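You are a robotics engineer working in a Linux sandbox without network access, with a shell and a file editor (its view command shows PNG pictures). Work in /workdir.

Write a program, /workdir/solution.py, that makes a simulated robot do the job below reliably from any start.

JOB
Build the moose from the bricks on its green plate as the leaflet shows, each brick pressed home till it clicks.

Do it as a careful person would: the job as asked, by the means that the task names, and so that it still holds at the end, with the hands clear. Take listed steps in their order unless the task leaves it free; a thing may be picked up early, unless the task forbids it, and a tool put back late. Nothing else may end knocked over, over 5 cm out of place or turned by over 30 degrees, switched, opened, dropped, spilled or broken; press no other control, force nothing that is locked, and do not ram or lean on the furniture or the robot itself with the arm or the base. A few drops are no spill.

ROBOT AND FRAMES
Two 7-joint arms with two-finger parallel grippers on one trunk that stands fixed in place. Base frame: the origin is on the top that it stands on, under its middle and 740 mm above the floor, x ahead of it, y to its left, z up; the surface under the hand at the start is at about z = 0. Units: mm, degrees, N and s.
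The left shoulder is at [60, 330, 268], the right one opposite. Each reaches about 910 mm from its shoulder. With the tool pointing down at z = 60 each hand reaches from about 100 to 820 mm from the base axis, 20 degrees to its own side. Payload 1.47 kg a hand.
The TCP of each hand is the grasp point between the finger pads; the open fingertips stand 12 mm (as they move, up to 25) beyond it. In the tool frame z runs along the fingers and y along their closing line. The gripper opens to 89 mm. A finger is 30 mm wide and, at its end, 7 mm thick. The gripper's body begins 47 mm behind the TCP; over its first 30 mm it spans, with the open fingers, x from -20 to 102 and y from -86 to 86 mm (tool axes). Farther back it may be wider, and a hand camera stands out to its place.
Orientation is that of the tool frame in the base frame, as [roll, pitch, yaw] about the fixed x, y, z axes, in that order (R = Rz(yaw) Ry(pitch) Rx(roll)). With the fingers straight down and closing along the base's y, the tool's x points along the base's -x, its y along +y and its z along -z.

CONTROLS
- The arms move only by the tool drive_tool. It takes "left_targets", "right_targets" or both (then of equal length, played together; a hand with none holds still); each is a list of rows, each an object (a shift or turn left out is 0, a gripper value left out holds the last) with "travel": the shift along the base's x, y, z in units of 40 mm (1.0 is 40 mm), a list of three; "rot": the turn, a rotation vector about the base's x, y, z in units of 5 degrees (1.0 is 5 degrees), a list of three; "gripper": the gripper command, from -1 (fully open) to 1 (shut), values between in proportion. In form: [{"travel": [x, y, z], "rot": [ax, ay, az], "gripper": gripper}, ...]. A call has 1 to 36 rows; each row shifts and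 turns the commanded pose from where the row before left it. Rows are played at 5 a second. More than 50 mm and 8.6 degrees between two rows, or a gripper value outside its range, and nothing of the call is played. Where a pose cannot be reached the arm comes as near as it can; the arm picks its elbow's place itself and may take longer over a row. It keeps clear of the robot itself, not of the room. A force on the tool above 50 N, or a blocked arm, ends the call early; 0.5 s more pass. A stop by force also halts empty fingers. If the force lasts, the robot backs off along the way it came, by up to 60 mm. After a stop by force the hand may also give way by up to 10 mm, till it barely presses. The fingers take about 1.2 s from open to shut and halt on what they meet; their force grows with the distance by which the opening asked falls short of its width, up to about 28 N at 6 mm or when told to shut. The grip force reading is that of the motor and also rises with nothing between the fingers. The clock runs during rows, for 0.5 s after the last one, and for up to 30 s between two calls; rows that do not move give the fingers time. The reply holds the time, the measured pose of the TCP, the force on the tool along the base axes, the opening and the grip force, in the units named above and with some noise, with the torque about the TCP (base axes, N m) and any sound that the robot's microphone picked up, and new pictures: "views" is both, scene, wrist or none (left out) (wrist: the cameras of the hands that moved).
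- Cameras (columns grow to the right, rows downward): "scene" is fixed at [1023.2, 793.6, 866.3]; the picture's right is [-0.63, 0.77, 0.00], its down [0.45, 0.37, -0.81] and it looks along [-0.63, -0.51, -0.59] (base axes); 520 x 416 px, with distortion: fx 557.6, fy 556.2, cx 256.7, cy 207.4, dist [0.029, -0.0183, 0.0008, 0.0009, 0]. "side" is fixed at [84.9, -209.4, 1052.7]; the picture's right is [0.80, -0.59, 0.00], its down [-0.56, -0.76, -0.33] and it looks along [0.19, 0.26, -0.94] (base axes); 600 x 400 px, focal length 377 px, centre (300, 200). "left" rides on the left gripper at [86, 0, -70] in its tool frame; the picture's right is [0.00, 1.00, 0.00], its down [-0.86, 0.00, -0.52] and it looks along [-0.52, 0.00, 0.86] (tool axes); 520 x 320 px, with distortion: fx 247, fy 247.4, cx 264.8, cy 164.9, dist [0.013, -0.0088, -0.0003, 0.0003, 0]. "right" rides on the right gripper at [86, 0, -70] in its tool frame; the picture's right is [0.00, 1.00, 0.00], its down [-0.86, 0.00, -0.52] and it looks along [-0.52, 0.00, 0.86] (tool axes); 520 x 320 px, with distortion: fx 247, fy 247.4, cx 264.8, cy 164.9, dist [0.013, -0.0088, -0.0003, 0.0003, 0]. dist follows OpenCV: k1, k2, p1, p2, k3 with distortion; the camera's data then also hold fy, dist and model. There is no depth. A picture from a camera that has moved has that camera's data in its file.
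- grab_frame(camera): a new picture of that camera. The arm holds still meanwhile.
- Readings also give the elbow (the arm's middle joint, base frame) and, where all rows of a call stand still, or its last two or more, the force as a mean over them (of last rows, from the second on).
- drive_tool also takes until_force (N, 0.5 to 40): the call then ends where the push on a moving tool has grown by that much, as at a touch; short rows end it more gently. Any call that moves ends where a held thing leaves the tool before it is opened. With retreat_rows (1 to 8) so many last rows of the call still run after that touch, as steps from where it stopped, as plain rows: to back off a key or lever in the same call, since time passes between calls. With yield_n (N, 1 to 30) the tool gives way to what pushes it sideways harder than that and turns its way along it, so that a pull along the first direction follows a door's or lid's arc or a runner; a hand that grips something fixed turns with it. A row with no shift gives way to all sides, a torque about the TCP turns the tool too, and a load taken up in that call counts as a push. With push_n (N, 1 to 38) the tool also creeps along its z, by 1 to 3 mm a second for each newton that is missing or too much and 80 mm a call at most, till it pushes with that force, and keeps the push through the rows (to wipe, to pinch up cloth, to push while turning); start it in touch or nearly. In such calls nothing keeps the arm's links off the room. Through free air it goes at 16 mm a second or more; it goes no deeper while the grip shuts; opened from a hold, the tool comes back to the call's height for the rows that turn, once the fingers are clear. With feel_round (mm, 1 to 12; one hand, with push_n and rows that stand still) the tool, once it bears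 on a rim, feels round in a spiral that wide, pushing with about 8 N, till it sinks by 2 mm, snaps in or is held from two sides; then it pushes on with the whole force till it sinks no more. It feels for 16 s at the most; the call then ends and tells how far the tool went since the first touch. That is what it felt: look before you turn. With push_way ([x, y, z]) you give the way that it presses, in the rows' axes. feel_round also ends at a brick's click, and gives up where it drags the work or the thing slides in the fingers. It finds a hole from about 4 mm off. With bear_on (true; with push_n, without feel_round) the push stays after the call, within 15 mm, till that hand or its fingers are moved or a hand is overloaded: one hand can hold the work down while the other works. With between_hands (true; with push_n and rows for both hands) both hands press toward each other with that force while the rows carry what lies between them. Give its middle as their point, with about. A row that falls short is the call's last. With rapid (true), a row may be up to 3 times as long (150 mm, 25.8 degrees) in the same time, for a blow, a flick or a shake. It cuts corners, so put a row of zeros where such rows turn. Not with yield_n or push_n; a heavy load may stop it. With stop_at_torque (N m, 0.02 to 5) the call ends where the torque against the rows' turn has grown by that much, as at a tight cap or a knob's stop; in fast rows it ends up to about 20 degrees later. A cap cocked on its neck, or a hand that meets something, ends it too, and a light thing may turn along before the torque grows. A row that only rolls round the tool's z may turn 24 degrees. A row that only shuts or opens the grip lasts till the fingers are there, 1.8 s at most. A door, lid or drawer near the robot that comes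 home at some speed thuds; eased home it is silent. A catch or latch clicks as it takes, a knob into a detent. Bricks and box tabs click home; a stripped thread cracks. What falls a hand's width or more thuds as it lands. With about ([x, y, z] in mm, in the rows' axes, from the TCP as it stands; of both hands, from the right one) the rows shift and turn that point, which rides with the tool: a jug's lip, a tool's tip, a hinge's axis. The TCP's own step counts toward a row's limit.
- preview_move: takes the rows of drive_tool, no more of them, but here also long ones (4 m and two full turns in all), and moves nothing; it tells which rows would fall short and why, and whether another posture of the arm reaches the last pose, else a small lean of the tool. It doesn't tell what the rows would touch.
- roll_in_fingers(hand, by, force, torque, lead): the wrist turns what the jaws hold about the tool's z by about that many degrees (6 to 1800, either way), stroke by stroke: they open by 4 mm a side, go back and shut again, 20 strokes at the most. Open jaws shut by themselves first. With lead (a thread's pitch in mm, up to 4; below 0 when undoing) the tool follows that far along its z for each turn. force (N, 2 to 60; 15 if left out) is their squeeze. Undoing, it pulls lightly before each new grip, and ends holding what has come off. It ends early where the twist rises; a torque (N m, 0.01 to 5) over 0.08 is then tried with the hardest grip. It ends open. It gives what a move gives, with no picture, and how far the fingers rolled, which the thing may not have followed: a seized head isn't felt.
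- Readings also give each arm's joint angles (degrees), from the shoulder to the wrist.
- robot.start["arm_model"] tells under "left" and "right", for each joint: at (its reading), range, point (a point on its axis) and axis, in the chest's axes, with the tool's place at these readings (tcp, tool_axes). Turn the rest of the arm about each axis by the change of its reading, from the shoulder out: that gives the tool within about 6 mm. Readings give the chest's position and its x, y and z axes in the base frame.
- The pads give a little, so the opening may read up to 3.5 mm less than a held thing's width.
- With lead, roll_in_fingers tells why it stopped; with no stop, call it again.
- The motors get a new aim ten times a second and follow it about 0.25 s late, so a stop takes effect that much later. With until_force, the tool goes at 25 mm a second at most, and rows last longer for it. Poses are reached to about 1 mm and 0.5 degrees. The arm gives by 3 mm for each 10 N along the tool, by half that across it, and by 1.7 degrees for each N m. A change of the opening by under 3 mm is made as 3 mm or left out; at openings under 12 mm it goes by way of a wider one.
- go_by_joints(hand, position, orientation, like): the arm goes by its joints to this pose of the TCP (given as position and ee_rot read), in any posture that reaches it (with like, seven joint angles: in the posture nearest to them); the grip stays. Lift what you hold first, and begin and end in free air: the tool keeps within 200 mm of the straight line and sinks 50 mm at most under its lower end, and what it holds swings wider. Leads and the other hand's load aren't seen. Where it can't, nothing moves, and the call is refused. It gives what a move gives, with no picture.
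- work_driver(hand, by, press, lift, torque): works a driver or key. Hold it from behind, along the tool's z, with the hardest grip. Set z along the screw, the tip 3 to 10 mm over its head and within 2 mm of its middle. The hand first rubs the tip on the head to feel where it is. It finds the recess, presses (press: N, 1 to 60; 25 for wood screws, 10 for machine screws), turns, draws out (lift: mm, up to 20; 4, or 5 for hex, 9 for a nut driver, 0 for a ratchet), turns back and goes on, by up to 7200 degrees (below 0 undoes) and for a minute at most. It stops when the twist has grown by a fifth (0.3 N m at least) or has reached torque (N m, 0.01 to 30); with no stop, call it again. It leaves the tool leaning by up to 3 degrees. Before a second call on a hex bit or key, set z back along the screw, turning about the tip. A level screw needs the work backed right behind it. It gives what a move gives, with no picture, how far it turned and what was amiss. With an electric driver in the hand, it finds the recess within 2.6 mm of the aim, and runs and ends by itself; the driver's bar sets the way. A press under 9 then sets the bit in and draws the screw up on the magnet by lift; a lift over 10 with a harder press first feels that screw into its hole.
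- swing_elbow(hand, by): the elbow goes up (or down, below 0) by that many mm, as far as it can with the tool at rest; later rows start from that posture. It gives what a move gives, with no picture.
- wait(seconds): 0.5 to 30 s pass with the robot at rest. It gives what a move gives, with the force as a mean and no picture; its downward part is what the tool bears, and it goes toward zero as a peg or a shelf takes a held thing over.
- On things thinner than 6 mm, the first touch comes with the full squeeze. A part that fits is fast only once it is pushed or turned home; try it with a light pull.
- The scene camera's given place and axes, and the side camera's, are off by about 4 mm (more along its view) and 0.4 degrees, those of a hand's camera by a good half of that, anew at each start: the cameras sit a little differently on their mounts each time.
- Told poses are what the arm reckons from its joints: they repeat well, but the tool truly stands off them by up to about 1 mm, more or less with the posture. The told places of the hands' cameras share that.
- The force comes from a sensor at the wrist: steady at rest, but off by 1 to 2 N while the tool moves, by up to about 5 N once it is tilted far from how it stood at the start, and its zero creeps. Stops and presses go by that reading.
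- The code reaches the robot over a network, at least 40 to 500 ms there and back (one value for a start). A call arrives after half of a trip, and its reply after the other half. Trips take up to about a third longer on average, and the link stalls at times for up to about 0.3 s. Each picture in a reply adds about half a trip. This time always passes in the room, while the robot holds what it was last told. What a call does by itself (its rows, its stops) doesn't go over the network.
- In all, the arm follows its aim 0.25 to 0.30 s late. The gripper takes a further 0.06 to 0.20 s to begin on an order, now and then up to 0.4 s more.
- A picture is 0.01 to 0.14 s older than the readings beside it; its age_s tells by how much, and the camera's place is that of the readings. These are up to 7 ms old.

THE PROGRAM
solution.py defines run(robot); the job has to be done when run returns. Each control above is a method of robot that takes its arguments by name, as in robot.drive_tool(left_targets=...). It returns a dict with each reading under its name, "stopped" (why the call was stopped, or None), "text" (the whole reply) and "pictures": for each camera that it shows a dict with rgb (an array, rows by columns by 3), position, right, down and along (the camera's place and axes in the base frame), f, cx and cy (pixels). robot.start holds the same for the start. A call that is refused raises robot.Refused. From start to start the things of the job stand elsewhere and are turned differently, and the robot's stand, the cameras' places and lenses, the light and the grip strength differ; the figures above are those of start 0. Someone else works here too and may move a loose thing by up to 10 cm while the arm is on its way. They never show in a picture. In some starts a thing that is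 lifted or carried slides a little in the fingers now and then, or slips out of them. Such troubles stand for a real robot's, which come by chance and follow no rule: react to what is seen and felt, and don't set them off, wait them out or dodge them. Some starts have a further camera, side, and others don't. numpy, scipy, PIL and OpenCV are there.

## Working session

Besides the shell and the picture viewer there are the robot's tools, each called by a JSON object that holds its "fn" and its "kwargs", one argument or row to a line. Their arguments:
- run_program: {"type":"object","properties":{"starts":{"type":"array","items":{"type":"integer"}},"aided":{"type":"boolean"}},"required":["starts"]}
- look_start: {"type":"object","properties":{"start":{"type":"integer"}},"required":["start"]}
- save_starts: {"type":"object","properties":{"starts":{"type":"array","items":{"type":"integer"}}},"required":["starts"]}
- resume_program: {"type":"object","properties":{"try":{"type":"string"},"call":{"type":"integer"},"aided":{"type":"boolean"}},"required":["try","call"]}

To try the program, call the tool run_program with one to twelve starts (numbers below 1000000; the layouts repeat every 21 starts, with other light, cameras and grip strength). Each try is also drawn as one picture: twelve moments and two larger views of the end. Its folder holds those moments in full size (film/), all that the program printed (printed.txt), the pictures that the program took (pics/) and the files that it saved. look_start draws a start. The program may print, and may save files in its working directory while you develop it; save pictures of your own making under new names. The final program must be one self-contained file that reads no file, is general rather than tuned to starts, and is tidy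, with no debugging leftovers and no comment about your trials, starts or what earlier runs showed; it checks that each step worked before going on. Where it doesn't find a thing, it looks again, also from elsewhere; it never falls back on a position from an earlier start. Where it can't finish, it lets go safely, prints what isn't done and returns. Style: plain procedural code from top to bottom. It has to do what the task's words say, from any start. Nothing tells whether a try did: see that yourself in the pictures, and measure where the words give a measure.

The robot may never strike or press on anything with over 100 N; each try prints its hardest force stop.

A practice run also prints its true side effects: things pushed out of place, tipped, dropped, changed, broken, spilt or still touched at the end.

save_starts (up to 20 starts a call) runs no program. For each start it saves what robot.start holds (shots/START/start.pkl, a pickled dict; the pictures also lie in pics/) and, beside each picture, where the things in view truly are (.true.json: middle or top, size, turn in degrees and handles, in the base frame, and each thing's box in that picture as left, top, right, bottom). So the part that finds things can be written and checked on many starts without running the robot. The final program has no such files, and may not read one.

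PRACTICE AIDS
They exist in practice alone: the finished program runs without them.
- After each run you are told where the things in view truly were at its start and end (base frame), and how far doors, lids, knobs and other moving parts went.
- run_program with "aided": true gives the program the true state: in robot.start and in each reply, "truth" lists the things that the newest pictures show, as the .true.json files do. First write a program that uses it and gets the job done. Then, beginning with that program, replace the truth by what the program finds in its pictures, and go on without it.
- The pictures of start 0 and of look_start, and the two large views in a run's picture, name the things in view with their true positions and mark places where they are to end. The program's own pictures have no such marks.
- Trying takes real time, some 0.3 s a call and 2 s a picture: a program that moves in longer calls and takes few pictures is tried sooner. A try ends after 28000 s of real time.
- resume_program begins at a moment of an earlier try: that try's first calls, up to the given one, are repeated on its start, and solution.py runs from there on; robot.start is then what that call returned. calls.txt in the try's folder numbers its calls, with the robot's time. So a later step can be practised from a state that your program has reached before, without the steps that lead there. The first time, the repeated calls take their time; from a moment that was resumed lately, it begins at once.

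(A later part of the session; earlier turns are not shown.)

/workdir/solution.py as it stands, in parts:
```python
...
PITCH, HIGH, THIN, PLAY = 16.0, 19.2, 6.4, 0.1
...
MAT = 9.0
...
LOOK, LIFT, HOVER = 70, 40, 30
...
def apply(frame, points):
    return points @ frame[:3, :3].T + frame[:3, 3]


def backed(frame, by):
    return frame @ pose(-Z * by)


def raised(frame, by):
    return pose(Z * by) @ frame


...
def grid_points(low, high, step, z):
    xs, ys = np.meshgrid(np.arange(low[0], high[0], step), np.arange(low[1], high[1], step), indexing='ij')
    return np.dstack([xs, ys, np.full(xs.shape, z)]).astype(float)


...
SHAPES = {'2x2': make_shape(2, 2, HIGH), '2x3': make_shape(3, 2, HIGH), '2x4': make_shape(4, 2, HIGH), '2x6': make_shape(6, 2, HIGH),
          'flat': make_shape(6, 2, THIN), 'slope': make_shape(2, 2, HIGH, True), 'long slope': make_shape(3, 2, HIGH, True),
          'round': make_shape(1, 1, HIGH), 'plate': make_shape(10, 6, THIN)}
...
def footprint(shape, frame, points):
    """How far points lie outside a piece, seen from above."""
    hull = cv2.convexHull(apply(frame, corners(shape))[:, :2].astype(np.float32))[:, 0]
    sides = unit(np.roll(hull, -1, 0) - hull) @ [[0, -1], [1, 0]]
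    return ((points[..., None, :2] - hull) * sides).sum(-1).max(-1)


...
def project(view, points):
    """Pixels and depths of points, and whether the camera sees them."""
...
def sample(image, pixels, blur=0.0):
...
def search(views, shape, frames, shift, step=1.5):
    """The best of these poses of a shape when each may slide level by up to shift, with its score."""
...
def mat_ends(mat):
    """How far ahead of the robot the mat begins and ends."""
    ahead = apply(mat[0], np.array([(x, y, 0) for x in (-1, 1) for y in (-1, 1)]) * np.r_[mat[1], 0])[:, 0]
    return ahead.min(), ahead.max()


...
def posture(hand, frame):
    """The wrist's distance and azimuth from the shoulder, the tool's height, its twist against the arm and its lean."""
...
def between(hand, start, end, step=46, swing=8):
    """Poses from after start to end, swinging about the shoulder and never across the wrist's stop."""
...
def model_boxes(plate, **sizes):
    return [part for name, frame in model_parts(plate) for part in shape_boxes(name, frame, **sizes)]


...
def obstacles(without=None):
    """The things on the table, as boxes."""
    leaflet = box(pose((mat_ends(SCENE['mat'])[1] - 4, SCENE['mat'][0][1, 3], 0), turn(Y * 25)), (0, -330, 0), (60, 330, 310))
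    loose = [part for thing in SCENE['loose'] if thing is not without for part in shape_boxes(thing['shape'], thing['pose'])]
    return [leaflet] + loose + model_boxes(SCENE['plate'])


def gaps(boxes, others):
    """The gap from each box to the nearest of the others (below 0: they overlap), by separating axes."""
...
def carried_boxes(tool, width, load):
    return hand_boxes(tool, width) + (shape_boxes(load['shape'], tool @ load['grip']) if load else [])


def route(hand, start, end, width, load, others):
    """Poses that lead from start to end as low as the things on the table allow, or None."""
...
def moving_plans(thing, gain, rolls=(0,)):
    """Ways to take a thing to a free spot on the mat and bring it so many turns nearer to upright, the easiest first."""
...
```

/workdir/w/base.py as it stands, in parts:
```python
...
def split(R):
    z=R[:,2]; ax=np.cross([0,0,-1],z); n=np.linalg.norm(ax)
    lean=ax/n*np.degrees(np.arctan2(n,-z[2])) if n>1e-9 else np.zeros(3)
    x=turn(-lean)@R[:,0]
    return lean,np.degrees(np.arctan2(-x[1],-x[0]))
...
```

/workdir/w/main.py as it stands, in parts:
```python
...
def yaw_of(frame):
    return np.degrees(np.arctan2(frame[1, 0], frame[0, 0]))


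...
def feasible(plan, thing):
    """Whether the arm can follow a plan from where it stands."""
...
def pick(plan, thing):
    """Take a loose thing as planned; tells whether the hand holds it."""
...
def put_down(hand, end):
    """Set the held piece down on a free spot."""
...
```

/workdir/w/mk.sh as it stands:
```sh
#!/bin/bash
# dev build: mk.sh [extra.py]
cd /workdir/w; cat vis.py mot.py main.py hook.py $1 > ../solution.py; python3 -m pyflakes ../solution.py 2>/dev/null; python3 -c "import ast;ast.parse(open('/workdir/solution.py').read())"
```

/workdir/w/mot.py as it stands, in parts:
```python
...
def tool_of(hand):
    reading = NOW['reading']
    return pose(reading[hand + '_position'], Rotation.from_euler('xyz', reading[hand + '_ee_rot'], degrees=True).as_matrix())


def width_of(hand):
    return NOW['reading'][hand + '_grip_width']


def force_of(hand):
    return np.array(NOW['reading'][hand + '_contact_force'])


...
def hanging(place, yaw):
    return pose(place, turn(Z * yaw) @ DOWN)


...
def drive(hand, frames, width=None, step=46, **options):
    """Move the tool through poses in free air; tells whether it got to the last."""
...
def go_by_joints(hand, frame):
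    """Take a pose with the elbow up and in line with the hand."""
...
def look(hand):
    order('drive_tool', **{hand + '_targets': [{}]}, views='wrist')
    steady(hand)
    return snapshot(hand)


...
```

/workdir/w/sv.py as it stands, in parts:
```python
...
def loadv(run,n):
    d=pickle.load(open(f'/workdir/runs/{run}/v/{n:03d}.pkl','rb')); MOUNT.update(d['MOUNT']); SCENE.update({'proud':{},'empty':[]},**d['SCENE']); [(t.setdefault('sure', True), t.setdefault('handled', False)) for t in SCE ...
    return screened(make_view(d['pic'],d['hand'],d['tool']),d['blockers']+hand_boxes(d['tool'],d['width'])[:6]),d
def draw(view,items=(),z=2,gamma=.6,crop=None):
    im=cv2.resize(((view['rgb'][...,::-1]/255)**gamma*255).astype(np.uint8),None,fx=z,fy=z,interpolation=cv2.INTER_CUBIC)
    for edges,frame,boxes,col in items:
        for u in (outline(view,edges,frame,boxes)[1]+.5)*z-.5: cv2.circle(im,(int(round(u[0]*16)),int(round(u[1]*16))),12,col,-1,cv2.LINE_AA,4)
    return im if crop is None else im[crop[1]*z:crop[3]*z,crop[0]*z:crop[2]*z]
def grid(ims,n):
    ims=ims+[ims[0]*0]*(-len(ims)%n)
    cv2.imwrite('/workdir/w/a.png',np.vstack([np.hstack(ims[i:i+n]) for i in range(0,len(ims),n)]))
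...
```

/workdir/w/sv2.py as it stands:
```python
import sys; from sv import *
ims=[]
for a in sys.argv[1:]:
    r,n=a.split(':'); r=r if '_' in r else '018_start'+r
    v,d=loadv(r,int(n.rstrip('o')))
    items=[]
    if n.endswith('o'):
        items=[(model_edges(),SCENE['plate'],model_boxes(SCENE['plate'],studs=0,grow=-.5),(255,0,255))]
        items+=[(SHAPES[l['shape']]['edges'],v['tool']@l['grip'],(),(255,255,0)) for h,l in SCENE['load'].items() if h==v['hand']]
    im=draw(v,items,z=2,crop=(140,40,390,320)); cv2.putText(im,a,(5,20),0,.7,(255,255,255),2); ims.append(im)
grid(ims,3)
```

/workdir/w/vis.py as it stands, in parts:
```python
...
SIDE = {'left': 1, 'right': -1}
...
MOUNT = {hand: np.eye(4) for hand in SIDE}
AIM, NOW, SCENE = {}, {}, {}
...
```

View /workdir/w/a.png

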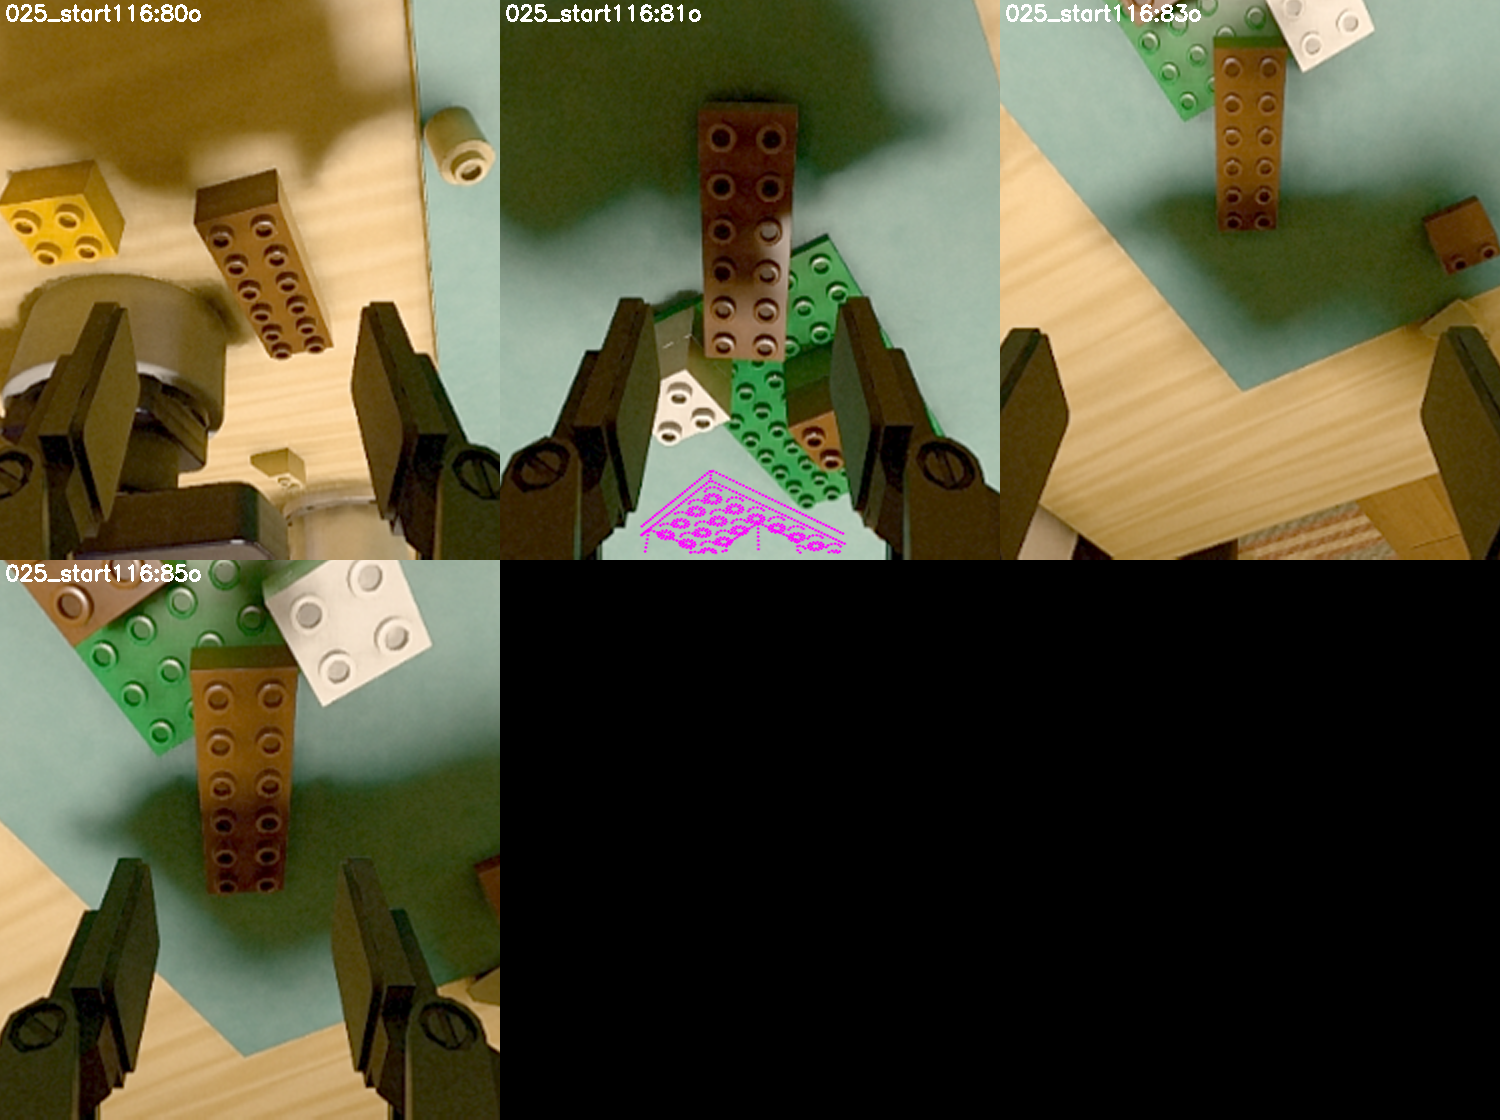

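```bash
cd /workdir/w; cat > t50.py <<'EOF'
from sv import *
run='025_start116'
for k in (79,80,81,85,86,87,88,89,90,91,92):
    v,d=loadv(run,k); T=[t for t in d['truth'] or [] if 'base plate' in t['name']]
    print(k,d['clock'],d['hand'],np.round(d['tool'][:3,3]),round(d['width'],1),list(SCENE['load']),np.round(SCENE['plate'][:3,3]),round(yaw_of(SCENE['plate'])),[(np.round(t['centre']),t['yaw']) for t in T])
EOF
python3 t50.py; sed -n 60,88p ../runs/025_start116/log.txt | grep -v "^   no" | cut -c1-170; python3 - <<'EOF'
import sys; sys.path.insert(0,'/workdir/w')
from sv import *
grid([draw(loadv('025_start116',k)[0],z=1) for k in (86,87,88,89)],2)
EOF
```

```text
79 633.1 left [218.  68.  97.] 31.5 ['left'] [270.  19.   9.] 111 [(array([270.,  19.,  14.]), -69.0)]
80 661.6 left [92. 91. 97.] 56.2 [] [270.  19.   9.] 111 [(array([270.,  20.,  14.]), -69.0)]
81 687.1 left [390. 247. 111.] 45.6 [] [270.  19.   9.] 111 [(array([365., 140.,  14.]), -90.0)]
85 722.6 left [388. 243. 110.] 46.4 [] [270.  19.   9.] 111 [(array([365., 140.,  14.]), -90.0)]
86 733.1 left [290.  10. 118.] 32.3 ['left'] [270.  19.   9.] 111 [(array([356.,  67.,  14.]), -92.0)]
87 753.5 right [217.  68. 113.] 11.8 ['left'] [270.  19.   9.] 111 [(array([297., 578.,   5.]), -25.0)]
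88 758.6 right [270.  20. 190.] 88.9 ['left'] [270.  19.   9.] 111 [(array([297., 578.,   5.]), -25.0)]
89 772.0 left [271.  19. 190.] 31.5 ['left'] [270.  19.   9.] 111 [(array([297., 578.,   5.]), -25.0)]
90 786.0 right [270.  19. 190.] 88.9 ['left'] [270.  19.   9.] 111 [(array([297., 578.,   5.]), -25.0)]
91 801.8 right [217.  68. 113.] 12.5 ['left'] [270.  19.   9.] 111 [(array([297., 578.,   5.]), -25.0)]
92 806.2 right [269.  19. 190.] 88.9 ['left'] [270.  19.   9.] 111 [(array([297., 578.,   5.]), -25.0)]
3 brown 2x2 [388. -27. 9.] right -2.2 t 463.9 1171
  seen [-0.5 -0.8 0. 0. -0. 0.1] 0.39 44 v66 err [-0.1, -1.0, -0.3] -0.2 False ['2x2 44', 'slope 19']
  load [ 0.5 0.1 -0.4 0. -0. -0. ] 0.49
  model [-0. -0.3 0.4 -0. 0. -0. ] 0.53 0.18 v67 err [0.1, -0.6, 0.7] -0.3
  push 3.2/9 1.2/9 0.5/14 CLICK at [-1. 0.6] drift [-0.4 0. ] [-1. -0.5]
4 brown 2x2 [260. 272. 9.] left -0.3 t 505.1 1265
  seen [-0.4 -0. -0. -0. -0. 0.1] 0.40 46 v68 err [-0.1, -0.0, -0.3] -0.3 False ['2x2 46', 'slope 27']
  shut 23.6 0.0 [-0.5 0.2 -0.1]
  loose 14 [('2x2', [206, 207, 19], 0, 0.48)] missing []
4 brown 2x2 [ 198. -225. 9.] right 0.8 t 549.9 1349
  seen [-0.4 -0.3 0. -0. 0. -0.1] 0.45 51 v72 err [-0.2, -0.6, -0.3] -0.3 True []
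  missed right [-0.2 0.2 43.3 -0.1 -0.2 -0. ] ["right hand out of reach, approached as far as the arm can: row 1 (row 1: the arm would meet the robot's body; short by 43.
  loose 14 [('2x2', [198, -225, 19], 0, 0.4)] missing []
4 brown 2x2 [206. 207. 9.] right -0.4 t 572.0 1404
  seen [ 0.2 -0.6 -0.1 0. -0. 0.3] 0.32 36 v76 err [0.2, -0.6, -0.4] 0.4 True []
  load [ 0.8 0.4 -0.5 0. 0. 0. ] 0.50
  model [ 0.1 -1.3 0.6 -0. -0. 0.1] 0.51 0.15 v77 err [0.1, -0.8, 0.9] -0.3
  push 3.2/7 1.2/9 0.4/13 0.1/20 CLICK at [-0.5 -0.1] drift [-0.1 0.3] [-0.8 -1.5]
5 white 2x2 [345. 246. 9.] left -1.0 t 616.6 1501
  seen [ 0. -0. 0. 0. 0. -0.1] 0.50 57 v78 err [0.3, -0.2, -0.3] 0.4 False ['2x2 57', 'slope 31']
  load [-0.5 -0.2 0.1 -0. 0.7 0. ] 0.54
  model [-0.3 -0.1 0.3 -0.1 0. 0.2] 0.53 0.19 v79 err [-0.1, 0.1, 0.6] -0.1
  push 3.2/9 1.6/9 -0.1/12 CLICK at [-0. -0.1] drift [0.2 0. ] [-0.3 -0.4]
6 brown 2x6 [86. 33. 0.] None t 645.3 1574
```

View /workdir/w/a.png

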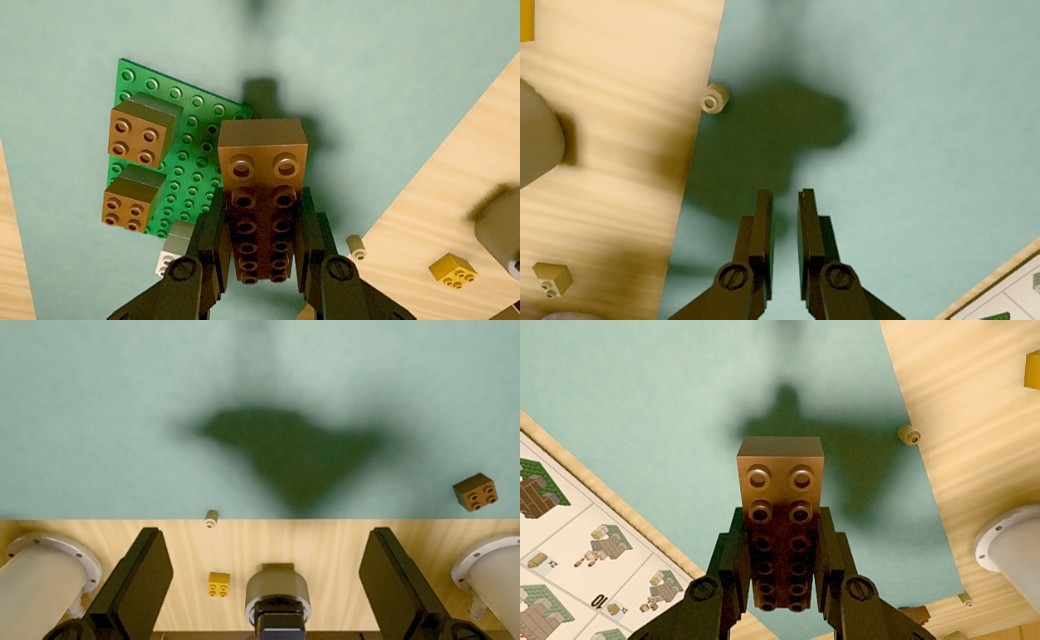

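```bash
cd /workdir/w; cat > t51.py <<'EOF'
from sv import *
import solution as S, glob
S.note=lambda *a: None
run='025_start116'
v,d=loadv(run,80)
thing=[t for t in SCENE['loose'] if t['shape']=='2x6'][0]
for plan in moving_plans(thing,0):
    p=np.round(posture(plan['hand'],thing['pose']@plan['grip'])).astype(int)
    if plan['hand']=='left' and abs(p[0]-210)<3 and abs(p[3]-151)<3: break
print(p,plan['end'][:3,3])
load={'shape':'2x6','grip':plan['held']}
start=backed(thing['pose']@plan['grip'],LIFT)
fr=route('left',start,raised(plan['end'],HOVER),32,load,obstacles(thing))
poses=[start]
for f in fr: poses+=between('left',poses[-1],f)
for q in poses:
    print(np.round(q[:3,3]),np.round(apply(q@load['grip'],np.array([[48,0,0],[-48,0,0]]))).tolist(),np.round(gaps(carried_boxes(q,32,load),model_boxes(SCENE['plate'])).min()))
EOF
python3 t51.py; awk '$2>660 && $2<760' ../runs/025_start116/calls.txt | tr '\n' ';' | sed 's/ s drive_tool/d/g; s/ s preview_move/p/g'
```

```text
[210 -78  30 151 -14   4   0] [411.14738578 281.62834662  38.74789803]
[90. 84. 68.] [[92.0, 90.0, 39.0], [64.0, -2.0, 39.0]] 30.0
[ 90.  84. 102.] [[92.0, 90.0, 72.0], [64.0, -2.0, 72.0]] 30.0
[ 90.  84. 136.] [[92.0, 90.0, 106.0], [64.0, -2.0, 106.0]] 30.0
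[132.  75. 136.] [[134.0, 80.0, 106.0], [103.0, -11.0, 106.0]] 30.0
[155.  73. 106.] [[157.0, 79.0, 76.0], [124.0, -12.0, 76.0]] 20.0
[187.  76. 106.] [[189.0, 81.0, 76.0], [155.0, -9.0, 76.0]] 18.0
[220.  83. 106.] [[222.0, 88.0, 76.0], [186.0, -1.0, 76.0]] 18.0
[253.  96. 106.] [[255.0, 101.0, 76.0], [217.0, 13.0, 76.0]] 18.0
[285. 114. 106.] [[288.0, 119.0, 76.0], [248.0, 32.0, 76.0]] 18.0
[316. 137. 106.] [[319.0, 142.0, 76.0], [278.0, 56.0, 76.0]] 18.0
[345. 166. 106.] [[348.0, 171.0, 76.0], [305.0, 85.0, 76.0]] 30.0
[365. 191.  76.] [[368.0, 196.0, 46.0], [324.0, 111.0, 46.0]] 30.0
[383. 219.  76.] [[386.0, 224.0, 46.0], [340.0, 139.0, 46.0]] 30.0
[398. 249.  76.] [[401.0, 254.0, 46.0], [354.0, 170.0, 46.0]] 30.0
[411. 282.  76.] [[414.0, 287.0, 46.0], [366.0, 203.0, 46.0]] 30.0
[411. 282.  69.] [[414.0, 287.0, 39.0], [366.0, 203.0, 39.0]] 30.0
392 660.7d;393 661.6d;394 663.0d;395 664.6d;396 666.8d;397 667.9d;398 668.0p;399 671.9d;400 672.9d;401 674.2d;402 675.5d;403 676.8d;404 676.9p;405 680.4d;406 682.7 s go_by_joints;407 682.8p;408 683.0p;409 686.2d;410 687.1d;411 687.9p;412 690.1d;413 691.0d;414 691.2p;415 694.9d;416 695.8d;417 696.0p;418 702.9d;419 703.7d;420 714.7p;421 714.9p;422 721.7d;423 722.6d;424 723.6d;425 725.6d;426 726.4d;427 728.4d;428 729.5d;429 729.6p;430 732.2d;431 733.1d;432 734.5d;433 734.7p;434 738.2d;435 738.3p;436 742.0d;437 743.0d;438 743.9d;439 744.9 s go_by_joints;440 745.1p;441 751.8d;442 752.6d;443 753.5d;444 754.3p;445 757.8d;446 758.6d;447 758.9p;
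```

```bash
cd /workdir/runs; awk '/^14 beige/{f=1} f' 025_start112/log.txt | grep -vE "^  (load|seen|model|unwind)|^   no" | cut -c1-200
```

```text
14 beige flat [150. -75. 0.] left -0.2 t 946.5 2381
  push 3.7/1.7 3.7/1.8 at [ 3.5 -0.4] drift [0.1 0.7] [0.8 0. ]
  bearing [ 3.9 0.4 4.2 -0.1 0.1 0.3] [ 0.6 -0. -0.5 0. -0. 0. ]
  push 3.1/7 2.8/12 2.8/16 at [-0.5 0.2] drift [0.7 0.5] [-1.3 2. ]
  push 3.2/5 0.8/7 0.3/12 CLICK at [ 0.1 -0. ] drift [0.2 0. ] [ 0.7 -0.5]
15 beige slope [380. 379. 9.] left -2.5 t 1003.1 2554
  push 4.9/3.9 at [3.3 0. ] drift [0.3 0.1] [-0.8 1. ]
  bearing [ 3.3 -0. 4.2 -0.1 -0. 0.2] [-0.4 0.3 0.7 -0. 0. 0.1]
  push 3.8/0.8 3.8/0.7 3.6/2.2 3.6/2.4 3.7/2.8 at [-0.9 -0.2] drift [ 0.3 -0.1] [-0.7 0.5]
  bearing [-1.3 0.1 3.8 -0.1 0. 0.2] [-0.3 -0.5 -0. -0. 0. 0. ]
  push 3.7/0.5 3.7/2.6 at [-1. -0.2] drift [ 0.2 -0.2] [0.2 0.1]
  bearing [-1.1 -0.1 3.7 -0.1 0. 0.2] [-0.2 0. -0. -0. 0. 0. ]
  push 3.5/0.7 3.5/2.2 3.5/3.8 at [-1. -0.] drift [0. 0.2] [0.3 0.9]
16 beige slope [ 288. -258. 9.] right 0.3 t 1057.2 2717
  push 4.1/1.6 4.1/2.8 at [3. 0.4] drift [-0.2 -0.5] [ 0.1 -1.1]
  bearing [ 3.3 -0.2 4.2 -0. -0.1 -0. ] [ 0.2 0.3 -0.1 -0. 0. 0. ]
  push 3.7/1.1 3.5/2.7 3.5/2.8 3.5/3.1 3.3/4.9 at [-0.8 0. ] drift [-0.1 -0.2] [-0.4 -0.9]
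  push 0.4/0 0.3/7 0.2/13 0.2/18 0.1/24 0.1/29 0.1/34 -0.0/37 at [-0.8 -0.3] drift [-1.2 -0.3] [-3.3 -1.9]
17 beige round [249. 436. 9.] left -0.6 t 1129.0 2942
  push 6.4/4.7 at [ 4.1 -0.5] drift [1.1 0.1] [0.3 1.1]
  bearing [ 1.7 -0.2 4.2 -0. -0. 0.7] [-2. 0.2 2.2 -0. 0. -0. ]
  push 3.5/0.2 3.6/2.1 2.4/2.6 1.5/3.8 0.6/3.9 at [-1.4 -1. ] drift [0. 0.8] [0.5 0.9]
  push 0.2/2 0.2/10 0.2/15 0.2/23 0.2/30 0.2/35 0.0/39 at [0.2 0.8] drift [-0.8 -0.1] [-4.3 2.5]
18 beige round [226. 172. 9.] left -1.3 t 1183.3 3103
  push 6.5/5.2 at [ 3.3 -0.4] drift [ 0.7 -0.3] [-0.8 1.3]
  bearing [ 0.3 -0.4 3.7 0.1 0. -0. ] [-1.6 0.1 2.3 -0. 0. -0. ]
  push 3.3/0.5 2.9/5.1 2.9/4.7 2.9/6.3 at [-1.2 -0.5] drift [0. 0.2] [-2. 0.6]
  push 3.8/5/-0.15 3.4/8/-0.12 1.4/10/0.15 -1.8/9/0.30 -6.6/7/0.31 at [-0.1 0.1] drift [0.4 0.9] [1.5 0.1]
   ['heard: pop']
  push 1.6/-0/0.00 0.1/4/0.15 -4.7/2/0.07 at [0.2 0.4] drift [-1.1 1.5] [-0.2 0.2]
  push 1.4/-0/0.01 -0.3/2/0.10 -1.8/5/0.25 CLICK -3.4/8/0.35 -4.6/10/0.45 at [-0.7 0.4] drift [ 1.5 -0.2] [ 2.7 -0.7]
  push 1.8/-0/0.00 -0.5/2/0.05 -1.7/6/0.21 -3.1/8/0.35 -4.3/10/0.39 at [-0.7 -0.3] drift [1.7 0.5] [ 3.2 -0.8]
  push 1.5/0/-0.04 -0.6/2/0.11 -2.0/6/0.21 -3.1/9/0.37 -4.5/11/0.48 at [-0.8 0.4] drift [1.6 0.5] [3.3 1. ]
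  push 1.6/0/0.03 -0.8/1/0.04 -2.1/5/0.26 -3.3/8/0.33 -4.6/10/0.43 at [-0.3 1.1] drift [1.3 0.4] [2.7 1.1]
  push 1.4/-0/-0.02 -0.9/2/0.03 -1.9/6/0.28 -3.1/9/0.38 -4.3/11/0.45 at [-0.7 0.9] drift [1. 0.8] [2.8 0.8]
  push 1.4/-0/-0.02 -1.0/2/0.05 -1.8/6/0.23 -3.7/9/0.36 at [0.1 0.2] drift [0.8 1. ] [2.1 1.3]
  push 1.8/-0/-0.02 -1.3/2/0.06 -2.2/6/0.25 -3.4/8/0.37 -4.9/10/0.42 at [-0.7 1. ] drift [1.6 0.4] [2.8 0.7]
  push 1.6/-0/-0.02 -1.1/1/0.05 -1.9/5/0.23 -3.6/8/0.38 at [-0.5 0.8] drift [0.8 1.1] [1.4 0.6]
  push 1.3/-0/-0.02 -1.3/2/0.05 -2.2/6/0.25 -3.5/8/0.36 at [-0.4 1. ] drift [0.3 1. ] [1.5 1.5]
END built 19 joints 15 clock 1380.3 real 3730 cpu 125 MB 266
```

```bash
cd /workdir/runs; grep -vE "^  (load|seen|model|unwind|bearing)|^   no" 025_start120/log.txt | cut -c1-150 | head -42; grep -c push 025_start120/log.txt;  grep -n "passed its limit" 025_start120/log.txt | cut -c1-60
```

```text
gauged (np.float64(250.28583977255914), np.float64(0.32333275240164355))
plate [ 197.1 -115.  8.6] v35 err [0.6, 0.0, -0.2] -0.5 8 [[0.8, 1.3, -7.2, 0.2, -0.2, -0.2], [2.1, 0.9, 2.4, -0.1, 0.2, -0.1]]
  loose 0 [] missing []
0 grey 2x2 [328. 66. 9.] left -0.6 t 130.1 474
  shut 31.4 16.6 [0.1 0.3 0.4]
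  push 3.7/11 CLICK at [-0.4 0.3] drift [-0.2 -0.1] [-0.1 3.6]
   slid [ 1.5 -0.2 0.7 -0. -0.7 0. ] 0.24 0.24 0.33 [-0. -0.2 3.4 0. -0. -0. ]
  push 4.5/14 at [-1.1 -0.3] drift [0.8 0.7] [-0.3 6.8]
   slid [-1. 0.1 4.3 0. -0.4 -0. ] 0.24 0.36 0.34 [-0. 0.1 3.5 0. 0.3 -0. ]
   ['heard: pop']
  push 4.3/12 POP at [-0.6 -0.1] drift [0.6 0.3] [-0.9 3.1]
  lift off -0.04 0.54 [-0.2 -0.2 -0.8]
   ['heard: click, pop', "stopped in row 10 (left hand): the force on the tool changed by as much as was asked; the commanded pose now lies on the row
  stopped left stopped in row 10 (left hand): the force on the tool changed by as much as was asked; the  [-0.2 -0.7 2.9 0. -0.2 -0.1]
  push 0.7/2 0.2/8 0.2/15 0.1/21 0.1/29 0.1/32 at [ 1.1 -1.1] drift [1.2 0.8] [-2.6 5. ]
  push -0.1/1 -0.2/9 -0.3/14 -0.3/20 -0.3/28 -0.4/33 -0.4/39 at [ 0.3 -0.7] drift [1.1 1.2] [-4.2 5.4]
  push 0.1/0 -0.3/6 -0.4/14 -0.3/19 -0.3/26 -0.4/33 -0.5/38 at [ 0.3 -0.9] drift [1. 0.7] [-3.3 4.3]
1 grey 2x2 [271. -15. 9.] left -0.9 t 214.0 789
  shut 31.4 16.8 [ 0.1 -0.2 0.2]
  push 1.8/4 0.6/8 0.1/14 -1.6/17 -2.4/22 -2.5/25 at [-0.5 -0.6] drift [2.1 0.3] [0.8 2.2]
  push 0.4/1 -0.6/7 -0.7/13 -0.8/20 -0.8/25 -1.0/31 -1.2/33 CLICK at [-0.4 -0.7] drift [1.9 0.9] [-2. 4.6]
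  push -0.2/0 -0.3/6 -0.4/12 -0.5/19 -0.6/25 -0.7/30 -0.8/37 at [-0.4 -0.3] drift [2.3 0.7] [-1.5 4.9]
  push 0.3/0 -0.6/5 -0.7/12 -0.7/20 -0.7/25 -0.8/30 -0.8/39 at [ 0.7 -0.6] drift [1.2 0.5] [-4.1 5.8]
  push -0.0/1 -0.1/6 -0.3/14 -0.3/19 -0.5/23 -0.7/32 -0.7/37 at [ 0.2 -0.2] drift [2.2 0.2] [-1.4 4.7]
  push 0.2/0 -0.2/6 -0.2/12 -0.2/18 -0.4/25 -0.4/31 -0.5/36 at [ 0.3 -0.2] drift [0.5 0.4] [-5.3 4. ]
2 white 2x2 [457. 54. 9.] left -1.9 t 323.4 1156
  shut 31.4 16.5 [-0.1 -0.2 0.4]
  push -0.4/0 -2.2/5 -3.7/8 -4.6/15 at [-0.9 0.1] drift [1.2 0.3] [-3.3 2.1]
  push -1.4/0 -3.5/0 at [ 0.1 -0.7] drift [0.3 1.4] [0.1 0.3]
  STRIKE 2 None
  with and without [342. 268.]
  push 0.1/0 -2.8/0 -3.7/6 at [-0.3 1.3] drift [1.1 0. ] [-1.2 -0.8]
  push 0.5/0 0.0/8 0.1/17 -0.1/27 -0.6/33 -0.5/43 at [-0.8 1.2] drift [ 1.4 -1. ] [-4.3 -9.5]
  stopped right stopped in row 3 (right hand): the held thing left the tool; the commanded pose is now the [-0.5 -0.3 1.2 0. 0. -0.1]
  stopped right stopped in row 2 (right hand): the force on the tool passed its limit at 50 N (the reading [ 0.4 6.8 14.7 0.2 -0.3 -0.1]
  push -0.0/1 -0.2/11 -0.2/20 -0.3/29 -0.0/1 at [0. 0.1] drift [ 0.9 -0.2] [-0.5 0. ]
  push -0.6/0 -3.8/-0 at [-0.7 1. ] drift [ 1. -0.8] [ 0.4 -0.3]
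  STRIKE 2 None
  with and without [397. 320.]
  push 0.4/0 0.1/9 0.0/16 -0.0/26 -0.1/33 -0.1/40 at [-0.1 0.9] drift [1.3 0.1] [-3.5 -4.6]
3 brown 2x2 [423. 123. 9.] left -0.9 t 492.5 1558
  shut 31.4 17.0 [0.1 0. 0.6]
149
63:  stopped right stopped in row 2 (right hand): the force 
179:  stopped left stopped in row 1 (left hand): the force o
```

```bash
cd /workdir/w; awk '/^18 beige/{f=1} f' ../runs/025_start112/log.txt | grep -oE " v[0-9]+" | tr '\n' ' '; python3 sv2.py 025_start112:97 025_start112:99 025_start112:100 2>&1 | tail -1; ls ../runs/025_start112/v | tail -1;  ls ../runs/025_start112/film
```

```text
 v112  v113  v114  v115  v116  v117  v118  v119  v120  v121  v122  v123  v124  v125 125.pkl
00_0s.png
01_36s.png
02_90s.png
03_161s.png
04_222s.png
05_314s.png
06_502s.png
07_690s.png
08_852s.png
09_997s.png
10_1228s.png
11_1380s.png
```

```bash
cd /workdir/w; python3 - <<'EOF'
import sys; sys.path.insert(0,'/workdir/w')
from sv import *
grid([draw(loadv('025_start112',k)[0],z=1,crop=(90,40,440,320)) for k in (115,116,117,125)],4)
EOF
```

```text
(no output)
```

View /workdir/w/a.png

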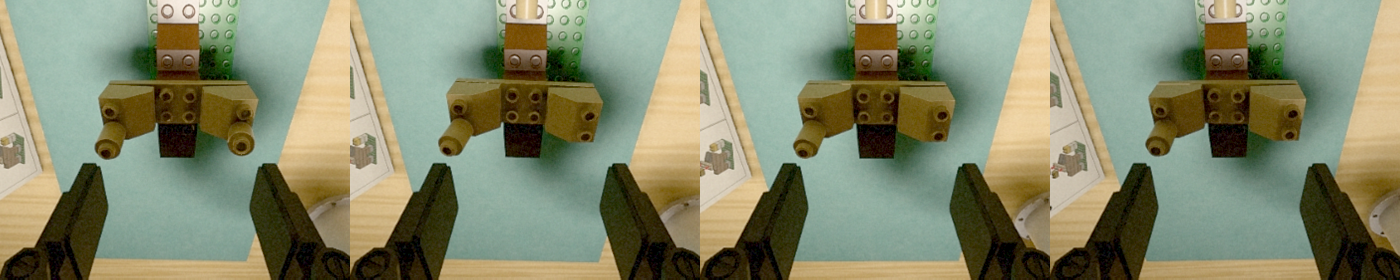

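```bash
cd /workdir/w; cat > t52.py <<'EOF'
from sv import *
import solution as S, glob, re, os
for d in sorted(glob.glob('../runs/02[0135]_start*')):
    run=os.path.basename(d); cps=sorted(glob.glob(d+'/cp/*step0.pkl'))
    if not cps: continue
    sc=pickle.load(open(cps[0],'rb'))['SCENE']
    T={}
    for k in range(0,28,3):
        for t in pickle.load(open(d+'/v/%03d.pkl'%k,'rb'))['truth'] or []: T[tuple(np.round(t['centre'][:2]/10))]=t
    out={}
    for th in sc['loose']:
        t=min(T.values(),key=lambda t:np.linalg.norm(t['centre'][:2]-th['pose'][:2,3]))
        if np.linalg.norm(t['centre'][:2]-th['pose'][:2,3])<12 and t['name'].endswith('two-by-two brick'):
            out.setdefault(t['name'].split()[0],[]).append(None if th['tint'] is None else round(float(th['tint'][:2].mean()),2))
    print(run[:3],run[9:],*['%s %s'%(k[0],sorted(v,key=str)) for k,v in sorted(out.items()) if k in('grey','white')])
print(np.log(149),np.log(250))
EOF
python3 t52.py | paste - - 
```

```text
Traceback (most recent call last):
  File "/workdir/w/t52.py", line 9, in <module>
    for t in pickle.load(open(d+'/v/%03d.pkl'%k,'rb'))['truth'] or []: T[tuple(np.round(t['centre'][:2]/10))]=t
                                                                                        ~~~~~~~~~~~~~~~^~~
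TypeError: unsupported operand type(s) for /: 'list' and 'int'
```

```bash
cd /workdir/w; cat > t53.py <<'EOF'
from sv import *
import solution as S, glob, re, os
def green(view,pts):
    pixels,_,seen=project(view,pts)
    r,g,b=cv2.split(sample(view['rgb'],pixels,1.5))
    return np.log((g+6)/(np.maximum(r,b)+6)),seen
for d in sorted(glob.glob('../runs/02[35]_start*'))[::2]:
    run=os.path.basename(d); ks=[int(re.search(r' v(\d+)',l).group(1)) for l in open(d+'/log.txt') if l.startswith('  seen')][:30:2]
    I,O=[],[]
    for k in ks:
        v,_=loadv(run,k); c=v['tool'][:2,3]
        pts=grid_points(c-160,c+160,5,MAT+THIN); g,seen=green(v,pts); f=footprint(SHAPES['plate'],SCENE['plate'],pts)
        seen&=pts[...,0]<mat_ends(SCENE['mat'])[1]-10
        I+=list(g[seen&(f<-3)]); O.append(np.sort(g[seen&(f>20)])[-20])
    print(run,'in',np.round(np.percentile(I,[25,50,75,90]),2),'out20th',np.round(np.sort(O)[-4:],2))
EOF
python3 t53.py
```

```text
023_start100 in [0.27 1.05 1.21 1.38] out20th [0.84 0.94 0.97 0.99]
023_start103 in [0.92 0.97 1.05 1.19] out20th [0.61 0.61 0.65 0.72]
023_start60 in [0.72 0.89 0.96 1.05] out20th [0.96 0.97 0.98 0.99]
023_start65 in [0.29 0.99 1.13 1.3 ] out20th [0.83 1.03 1.03 1.05]
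023_start93 in [0.12 0.91 1.09 1.24] out20th [0.48 0.48 0.5  0.52]
023_start97 in [0.17 0.97 1.05 1.15] out20th [0.63 0.63 0.68 0.71]
025_start105 in [0.39 0.94 1.05 1.19] out20th [0.64 0.67 0.68 0.7 ]
025_start108 in [0.12 0.54 1.06 1.26] out20th [0.87 0.9  0.92 0.92]
025_start111 in [0.71 0.99 1.12 1.29] out20th [0.51 0.52 0.54 0.58]
025_start113 in [0.06 0.83 1.1  1.27] out20th [0.56 0.57 0.6  0.66]
025_start115 in [-0.07  0.71  1.06  1.3 ] out20th [0.51 0.56 0.6  0.61]
025_start120 in [-0.07  0.68  1.06  1.22] out20th [0.7  0.74 0.78 0.79]
```

```bash
cd /workdir/w; sed -i "s/np.round(t\['centre'\]\[:2\]\/10)/np.round(np.array(t['centre'][:2])\/10)/" t52.py; python3 t52.py | paste - - -
```

```text
020 51 g [4.98, 5.08] w [5.38, 5.5]	020 54 g [4.91, 4.96] w [5.58, 5.6]	020 55 g [4.96, 5.01] w [5.43, 5.5]
020 56 g [5.01, 5.09] w [5.43, 5.53]	020 57 g [5.01, 5.05] w [5.47, 5.61]	020 58 g [5.05, 5.12] w [5.36, 5.43]
020 59 g [5.02, 5.1] w [5.3, 5.44]	020 60 g [4.98, 5.03] w [5.48, 5.57]	020 61 g [5.01, 5.08] w [5.27, 5.41]
020 67 g [4.95, 5.06] w [5.52, 5.65]	020 74 g [4.75, 5.0] w [5.56, 5.56]	020 83 g [5.02, 5.02] w [5.25, 5.44]
021 63 g [4.9, 4.97] w [5.46, 5.56]	021 64 g [4.97, 5.07] w [5.53, 5.56]	021 65 g [4.94, 5.0] w [5.53, 5.65]
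021 66 g [4.8, 4.97] w [5.49, 5.62]	021 68 g [4.9, 5.09] w [5.3, 5.39]	021 69 g [4.99, 5.03] w [5.44, 5.51]
021 70 g [5.01, 5.06] w [5.53, 5.62]	021 71 g [4.98, 5.05] w [5.52, 5.6]	021 73 g [4.95, 5.02] w [5.52, 5.55]
021 78 g [5.01, 5.05] w [5.47, 5.59]	021 81 g [4.96, 5.0] w [5.44, 5.53]	021 88 g [4.95, 5.09] w [5.47, 5.62]
023 100 g [4.94, 5.13] w [5.52, 5.53]	023 101 g [5.0, 5.09] w [5.53, 5.62]	023 103 g [5.01, 5.12] w [5.43, 5.58]
023 104 g [4.97, 5.02] w [5.5, 5.61]	023 60 g [5.0, 5.02] w [5.48, 5.59]	023 63 g [4.9, 4.97] w [5.47, 5.54]
023 65 g [4.96, 4.99] w [5.51, 5.67]	023 67 g [4.98, 5.09] w [5.53, 5.66]	023 93 g [4.97, 5.01] w [5.37, 5.48]
023 96 g [4.92, 5.0] w [5.54, 5.58]	023 97 g [4.99, 5.02] w [5.47, 5.53]	023 98 g [5.04, 5.05] w [5.54, 5.6]
025 105 g [4.91, 5.0] w [5.47, 5.56]	025 106 g [4.95, 5.1] w [5.34, 5.49]	025 108 g [4.87, 4.98] w [5.49, 5.61]
025 110 g [4.88, 4.97] w [5.44, 5.58]	025 111 g [4.95, 5.03] w [5.42, 5.56]	025 112 g [4.99, 5.1] w [5.46, 5.61]
025 113 g [4.96, 5.01] w [5.55, 5.59]	025 114 g [4.93, 5.01] w [5.44, 5.5]	025 115 g [5.0, 5.0] w [5.45, 5.51]
025 116 g [4.92, 5.0] w [5.52, 5.54]	025 120 g [5.04, 5.05] w [5.54, 5.62]	025 67 g [4.96, 5.07] w [5.53, 5.66]
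5.003946305945459 5.521460917862246		
```

```bash
cd /workdir/w; cat > t54.py <<'EOF'
import glob, re, os, pickle, numpy as np
n=0
for d in sorted(glob.glob('../runs/02[0135]_start*')+glob.glob('../runs/01[89]_start*')):
    run=os.path.basename(d); last=None; n+=1
    kinds={int(m.group(2)):m.group(1) for m in re.finditer(r'^  (\w+) .* v(\d+)',open(d+'/log.txt').read(),re.M)} if os.path.exists(d+'/log.txt') else {}
    for f in sorted(glob.glob(d+'/v/*.pkl'))[30:200]:
        k=int(f[-7:-4]); v=pickle.load(open(f,'rb')); T=[t for t in v['truth'] or [] if 'base plate' in t['name']]
        if T:
            c=np.array(T[0]['centre'])
            if last is not None and np.linalg.norm(c-last[0])>28 and np.linalg.norm(c-v['SCENE']['plate'][:3,3])>20: print(run,last[1],kinds.get(last[1]),'->',k,kinds.get(k),round(np.linalg.norm(c-last[0])),'built',len(v['SCENE']['built']),'t',v['clock'],list(v['SCENE']['load']))
            last=c,k
print(n)
EOF
python3 t54.py
```

```text
020_start60 79 model -> 80 None 555 built 11 t 873.4 ['left']
020_start60 81 None -> 82 None 191 built 11 t 876.0 ['left']
020_start60 83 None -> 84 None 171 built 11 t 878.4 ['left']
020_start60 85 None -> 86 None 82 built 11 t 882.1 ['left']
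020_start60 87 None -> 88 None 59 built 11 t 888.2 ['left']
020_start60 89 None -> 90 None 321 built 11 t 891.4 ['left']
020_start60 91 None -> 92 None 152 built 11 t 893.8 ['left']
020_start60 93 None -> 94 None 174 built 11 t 896.4 ['left']
020_start60 95 None -> 96 None 229 built 11 t 900.3 ['left']
020_start60 97 None -> 98 None 202 built 11 t 902.9 ['left']
020_start60 99 None -> 100 None 206 built 11 t 905.5 ['left']
020_start60 101 None -> 102 None 30 built 11 t 908.6 ['left']
020_start60 103 None -> 104 None 150 built 11 t 911.0 ['left']
020_start60 107 sought -> 108 None 420 built 11 t 968.0 ['left']
020_start60 109 None -> 110 None 190 built 11 t 970.5 ['left']
020_start60 111 None -> 112 None 171 built 11 t 972.9 ['left']
020_start60 113 None -> 114 None 91 built 11 t 976.7 ['left']
020_start60 115 None -> 116 None 43 built 11 t 982.7 ['left']
020_start60 117 None -> 118 None 321 built 11 t 985.9 ['left']
020_start60 119 None -> 120 None 151 built 11 t 988.4 ['left']
020_start60 121 None -> 122 None 175 built 11 t 991.0 ['left']
020_start60 123 None -> 124 None 236 built 11 t 995.0 ['left']
020_start60 125 None -> 126 None 200 built 11 t 997.6 ['left']
020_start60 127 None -> 128 None 211 built 11 t 1000.2 ['left']
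020_start60 129 None -> 130 None 37 built 11 t 1003.4 ['left']
020_start60 131 None -> 132 None 150 built 11 t 1005.8 ['left']
020_start60 135 sought -> 136 sought 947 built 11 t 1076.9 []
020_start74 66 seen -> 67 seen 125 built 6 t 543.8 []
020_start74 71 seen -> 72 sought 80 built 6 t 585.4 ['left']
023_start67 78 model -> 79 sought 702 built 14 t 854.3 ['right']
023_start67 81 None -> 82 sought 690 built 14 t 880.1 ['right']
023_start67 82 sought -> 83 model 714 built 14 t 903.1 ['right']
023_start67 85 None -> 86 sought 712 built 14 t 927.9 ['right']
023_start67 86 sought -> 87 sought 80 built 14 t 953.3 ['right']
025_start116 80 seen -> 81 seen 153 built 6 t 687.1 []
025_start116 85 seen -> 86 None 74 built 6 t 733.1 ['left']
025_start116 86 None -> 87 sought 514 built 6 t 753.5 ['left']
025_start116 125 sought -> 126 seen 875 built 6 t 974.3 ['left']
66
```

```bash
cd /workdir/w; cat > x2.py <<'EOF'

def run(robot):
    NOW.update(robot=robot, reading=robot.start, joints=0, clicks=0)
    AIM.update({hand: tool_of(hand) for hand in SIDE})
    d = _pk.load(open('/workdir/runs/025_start116/v/080.pkl', 'rb')); MOUNT.update(d['MOUNT']); SCENE.update(d['SCENE'])
    for hand, side in SIDE.items():
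        drive(hand, [raised(AIM[hand], 330 - AIM[hand][2, 3])])
    for hand, side in SIDE.items():
        go_by_joints(hand, hanging((350, 480 * side, 300), 90 * side))
    thing = [t for t in SCENE['loose'] if t['shape'] == '2x6'][0]
    for plan in moving_plans(thing, 0):
        p = np.round(posture(plan['hand'], thing['pose'] @ plan['grip'])).astype(int)
        if plan['hand'] == 'left' and abs(p[0] - 210) < 3 and abs(p[3] - 151) < 3: break
    print(feasible(plan, thing), pick(plan, thing), width_of('left'))
    look('left')
    fr = route('left', AIM['left'], raised(plan['end'], HOVER), 32, SCENE['load']['left'], obstacles())
    for f in fr:
        print(drive('left', [f]), np.round(tool_of('left')[:3, 3]), width_of('left'), NOW['reading']['left_elbow'], force_of('left'))
        look('left')
    put_down('left', plan['end'])
EOF
./mk.sh x2.py
```

```text
(no output)
```

{"fn": "run_program", "kwargs": {
  "starts": [116],
  "aided": true
}}

```text
start 116: the program ran to its end; ended at 49 s after 36 calls; force stops 0; side effects: none; picture: runs/026_start116/film.png
truly, at the start (base frame, mm): green base plate middle [270.0, 21.0, 14.0], turned -69.0 degrees; grey two-by-two brick middle [61.0, 223.0, 12.0], turned 28.0 degrees; grey two-by-two brick middle [87.0, -153.0, 12.0], turned 61.0 degrees; white two-by-two brick middle [314.0, -232.0, 21.0], turned 150.0 degrees; brown two-by-two brick middle [388.0, -27.0, 21.0], turned -120.0 degrees; brown two-by-two brick middle [198.0, -225.0, 21.0], turned -144.0 degrees; white two-by-two brick middle [345.0, 246.0, 21.0], turned 46.0 degrees; brown two-by-six brick middle [86.0, 33.0, 12.0], turned -89.0 degrees; yellow two-by-two brick middle [22.0, 91.0, 12.0], turned -7.0 degrees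; brown two-by-three brick middle [245.0, 420.0, 18.0], turned 150.0 degrees; brown two-by-four brick middle [217.0, -381.0, 21.0], turned 49.0 degrees; brown two-by-two sloped brick middle [311.0, 354.0, 21.0], turned -92.0 degrees; brown two-by-four brick middle [386.0, -246.0, 21.0], turned -176.0 degrees; brown two-by-two brick middle [260.0, 272.0, 21.0], turned -20.0 degrees; black two-by-three sloped brick middle [331.0, -408.0, 21.0], turned 23.0 degrees; beige two-by-six building plate middle [276.0, -303.0, 14.0], turned -164.0 degrees
truly, at the end (base frame, mm): green base plate middle [270.0, 21.0, 14.0], turned -69.0 degrees; grey two-by-two brick middle [61.0, 223.0, 12.0], turned 28.0 degrees; grey two-by-two brick middle [87.0, -153.0, 12.0], turned 61.0 degrees; white two-by-two brick middle [314.0, -232.0, 21.0], turned 150.0 degrees; brown two-by-two brick middle [388.0, -27.0, 21.0], turned -120.0 degrees; brown two-by-two brick middle [198.0, -225.0, 21.0], turned -144.0 degrees; white two-by-two brick middle [345.0, 246.0, 21.0], turned 46.0 degrees; brown two-by-six brick middle [389.0, 242.0, 21.0], turned -120.0 degrees; yellow two-by-two brick middle [22.0, 91.0, 12.0], turned -7.0 degrees; brown two-by-three brick middle [245.0, 420.0, 18.0], turned 150.0 degrees; brown two-by-four brick middle [217.0, -381.0, 21.0], turned 49.0 degrees; brown two-by-two sloped brick middle [311.0, 354.0, 21.0], turned -92.0 degrees; brown two-by-four brick middle [386.0, -246.0, 21.0], turned -176.0 degrees; brown two-by-two brick middle [260.0, 272.0, 21.0], turned -20.0 degrees; black two-by-three sloped brick middle [331.0, -408.0, 21.0], turned 23.0 degrees; beige two-by-six building plate middle [276.0, -303.0, 14.0], turned -164.0 degrees
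True True 31.5
True [ 91.  84. 136.] 31.5 [139.0, 557.0, 444.1] [-0.1 -0.3 -0.2]
True [133.  73. 136.] 31.5 [122.8, 538.1, 471.0] [ 0.1  0.1 -0.1]
True [156.  73. 106.] 31.5 [120.0, 508.9, 497.9] [ 0.   0.  -0.2]
True [346. 166. 106.] 31.5 [122.9, 527.0, 482.0] [ 0.  -0.2  0. ]
True [365. 190.  76.] 31.5 [133.2, 525.2, 481.0] [-0.3 -0.3  0. ]
True [411. 283.  76.] 31.5 [111.0, 548.1, 465.0] [ 0.   0.1 -0.1]
True [411. 282.  69.] 31.5 [114.9, 546.9, 465.0] [-0.3  0.2  0. ]
```

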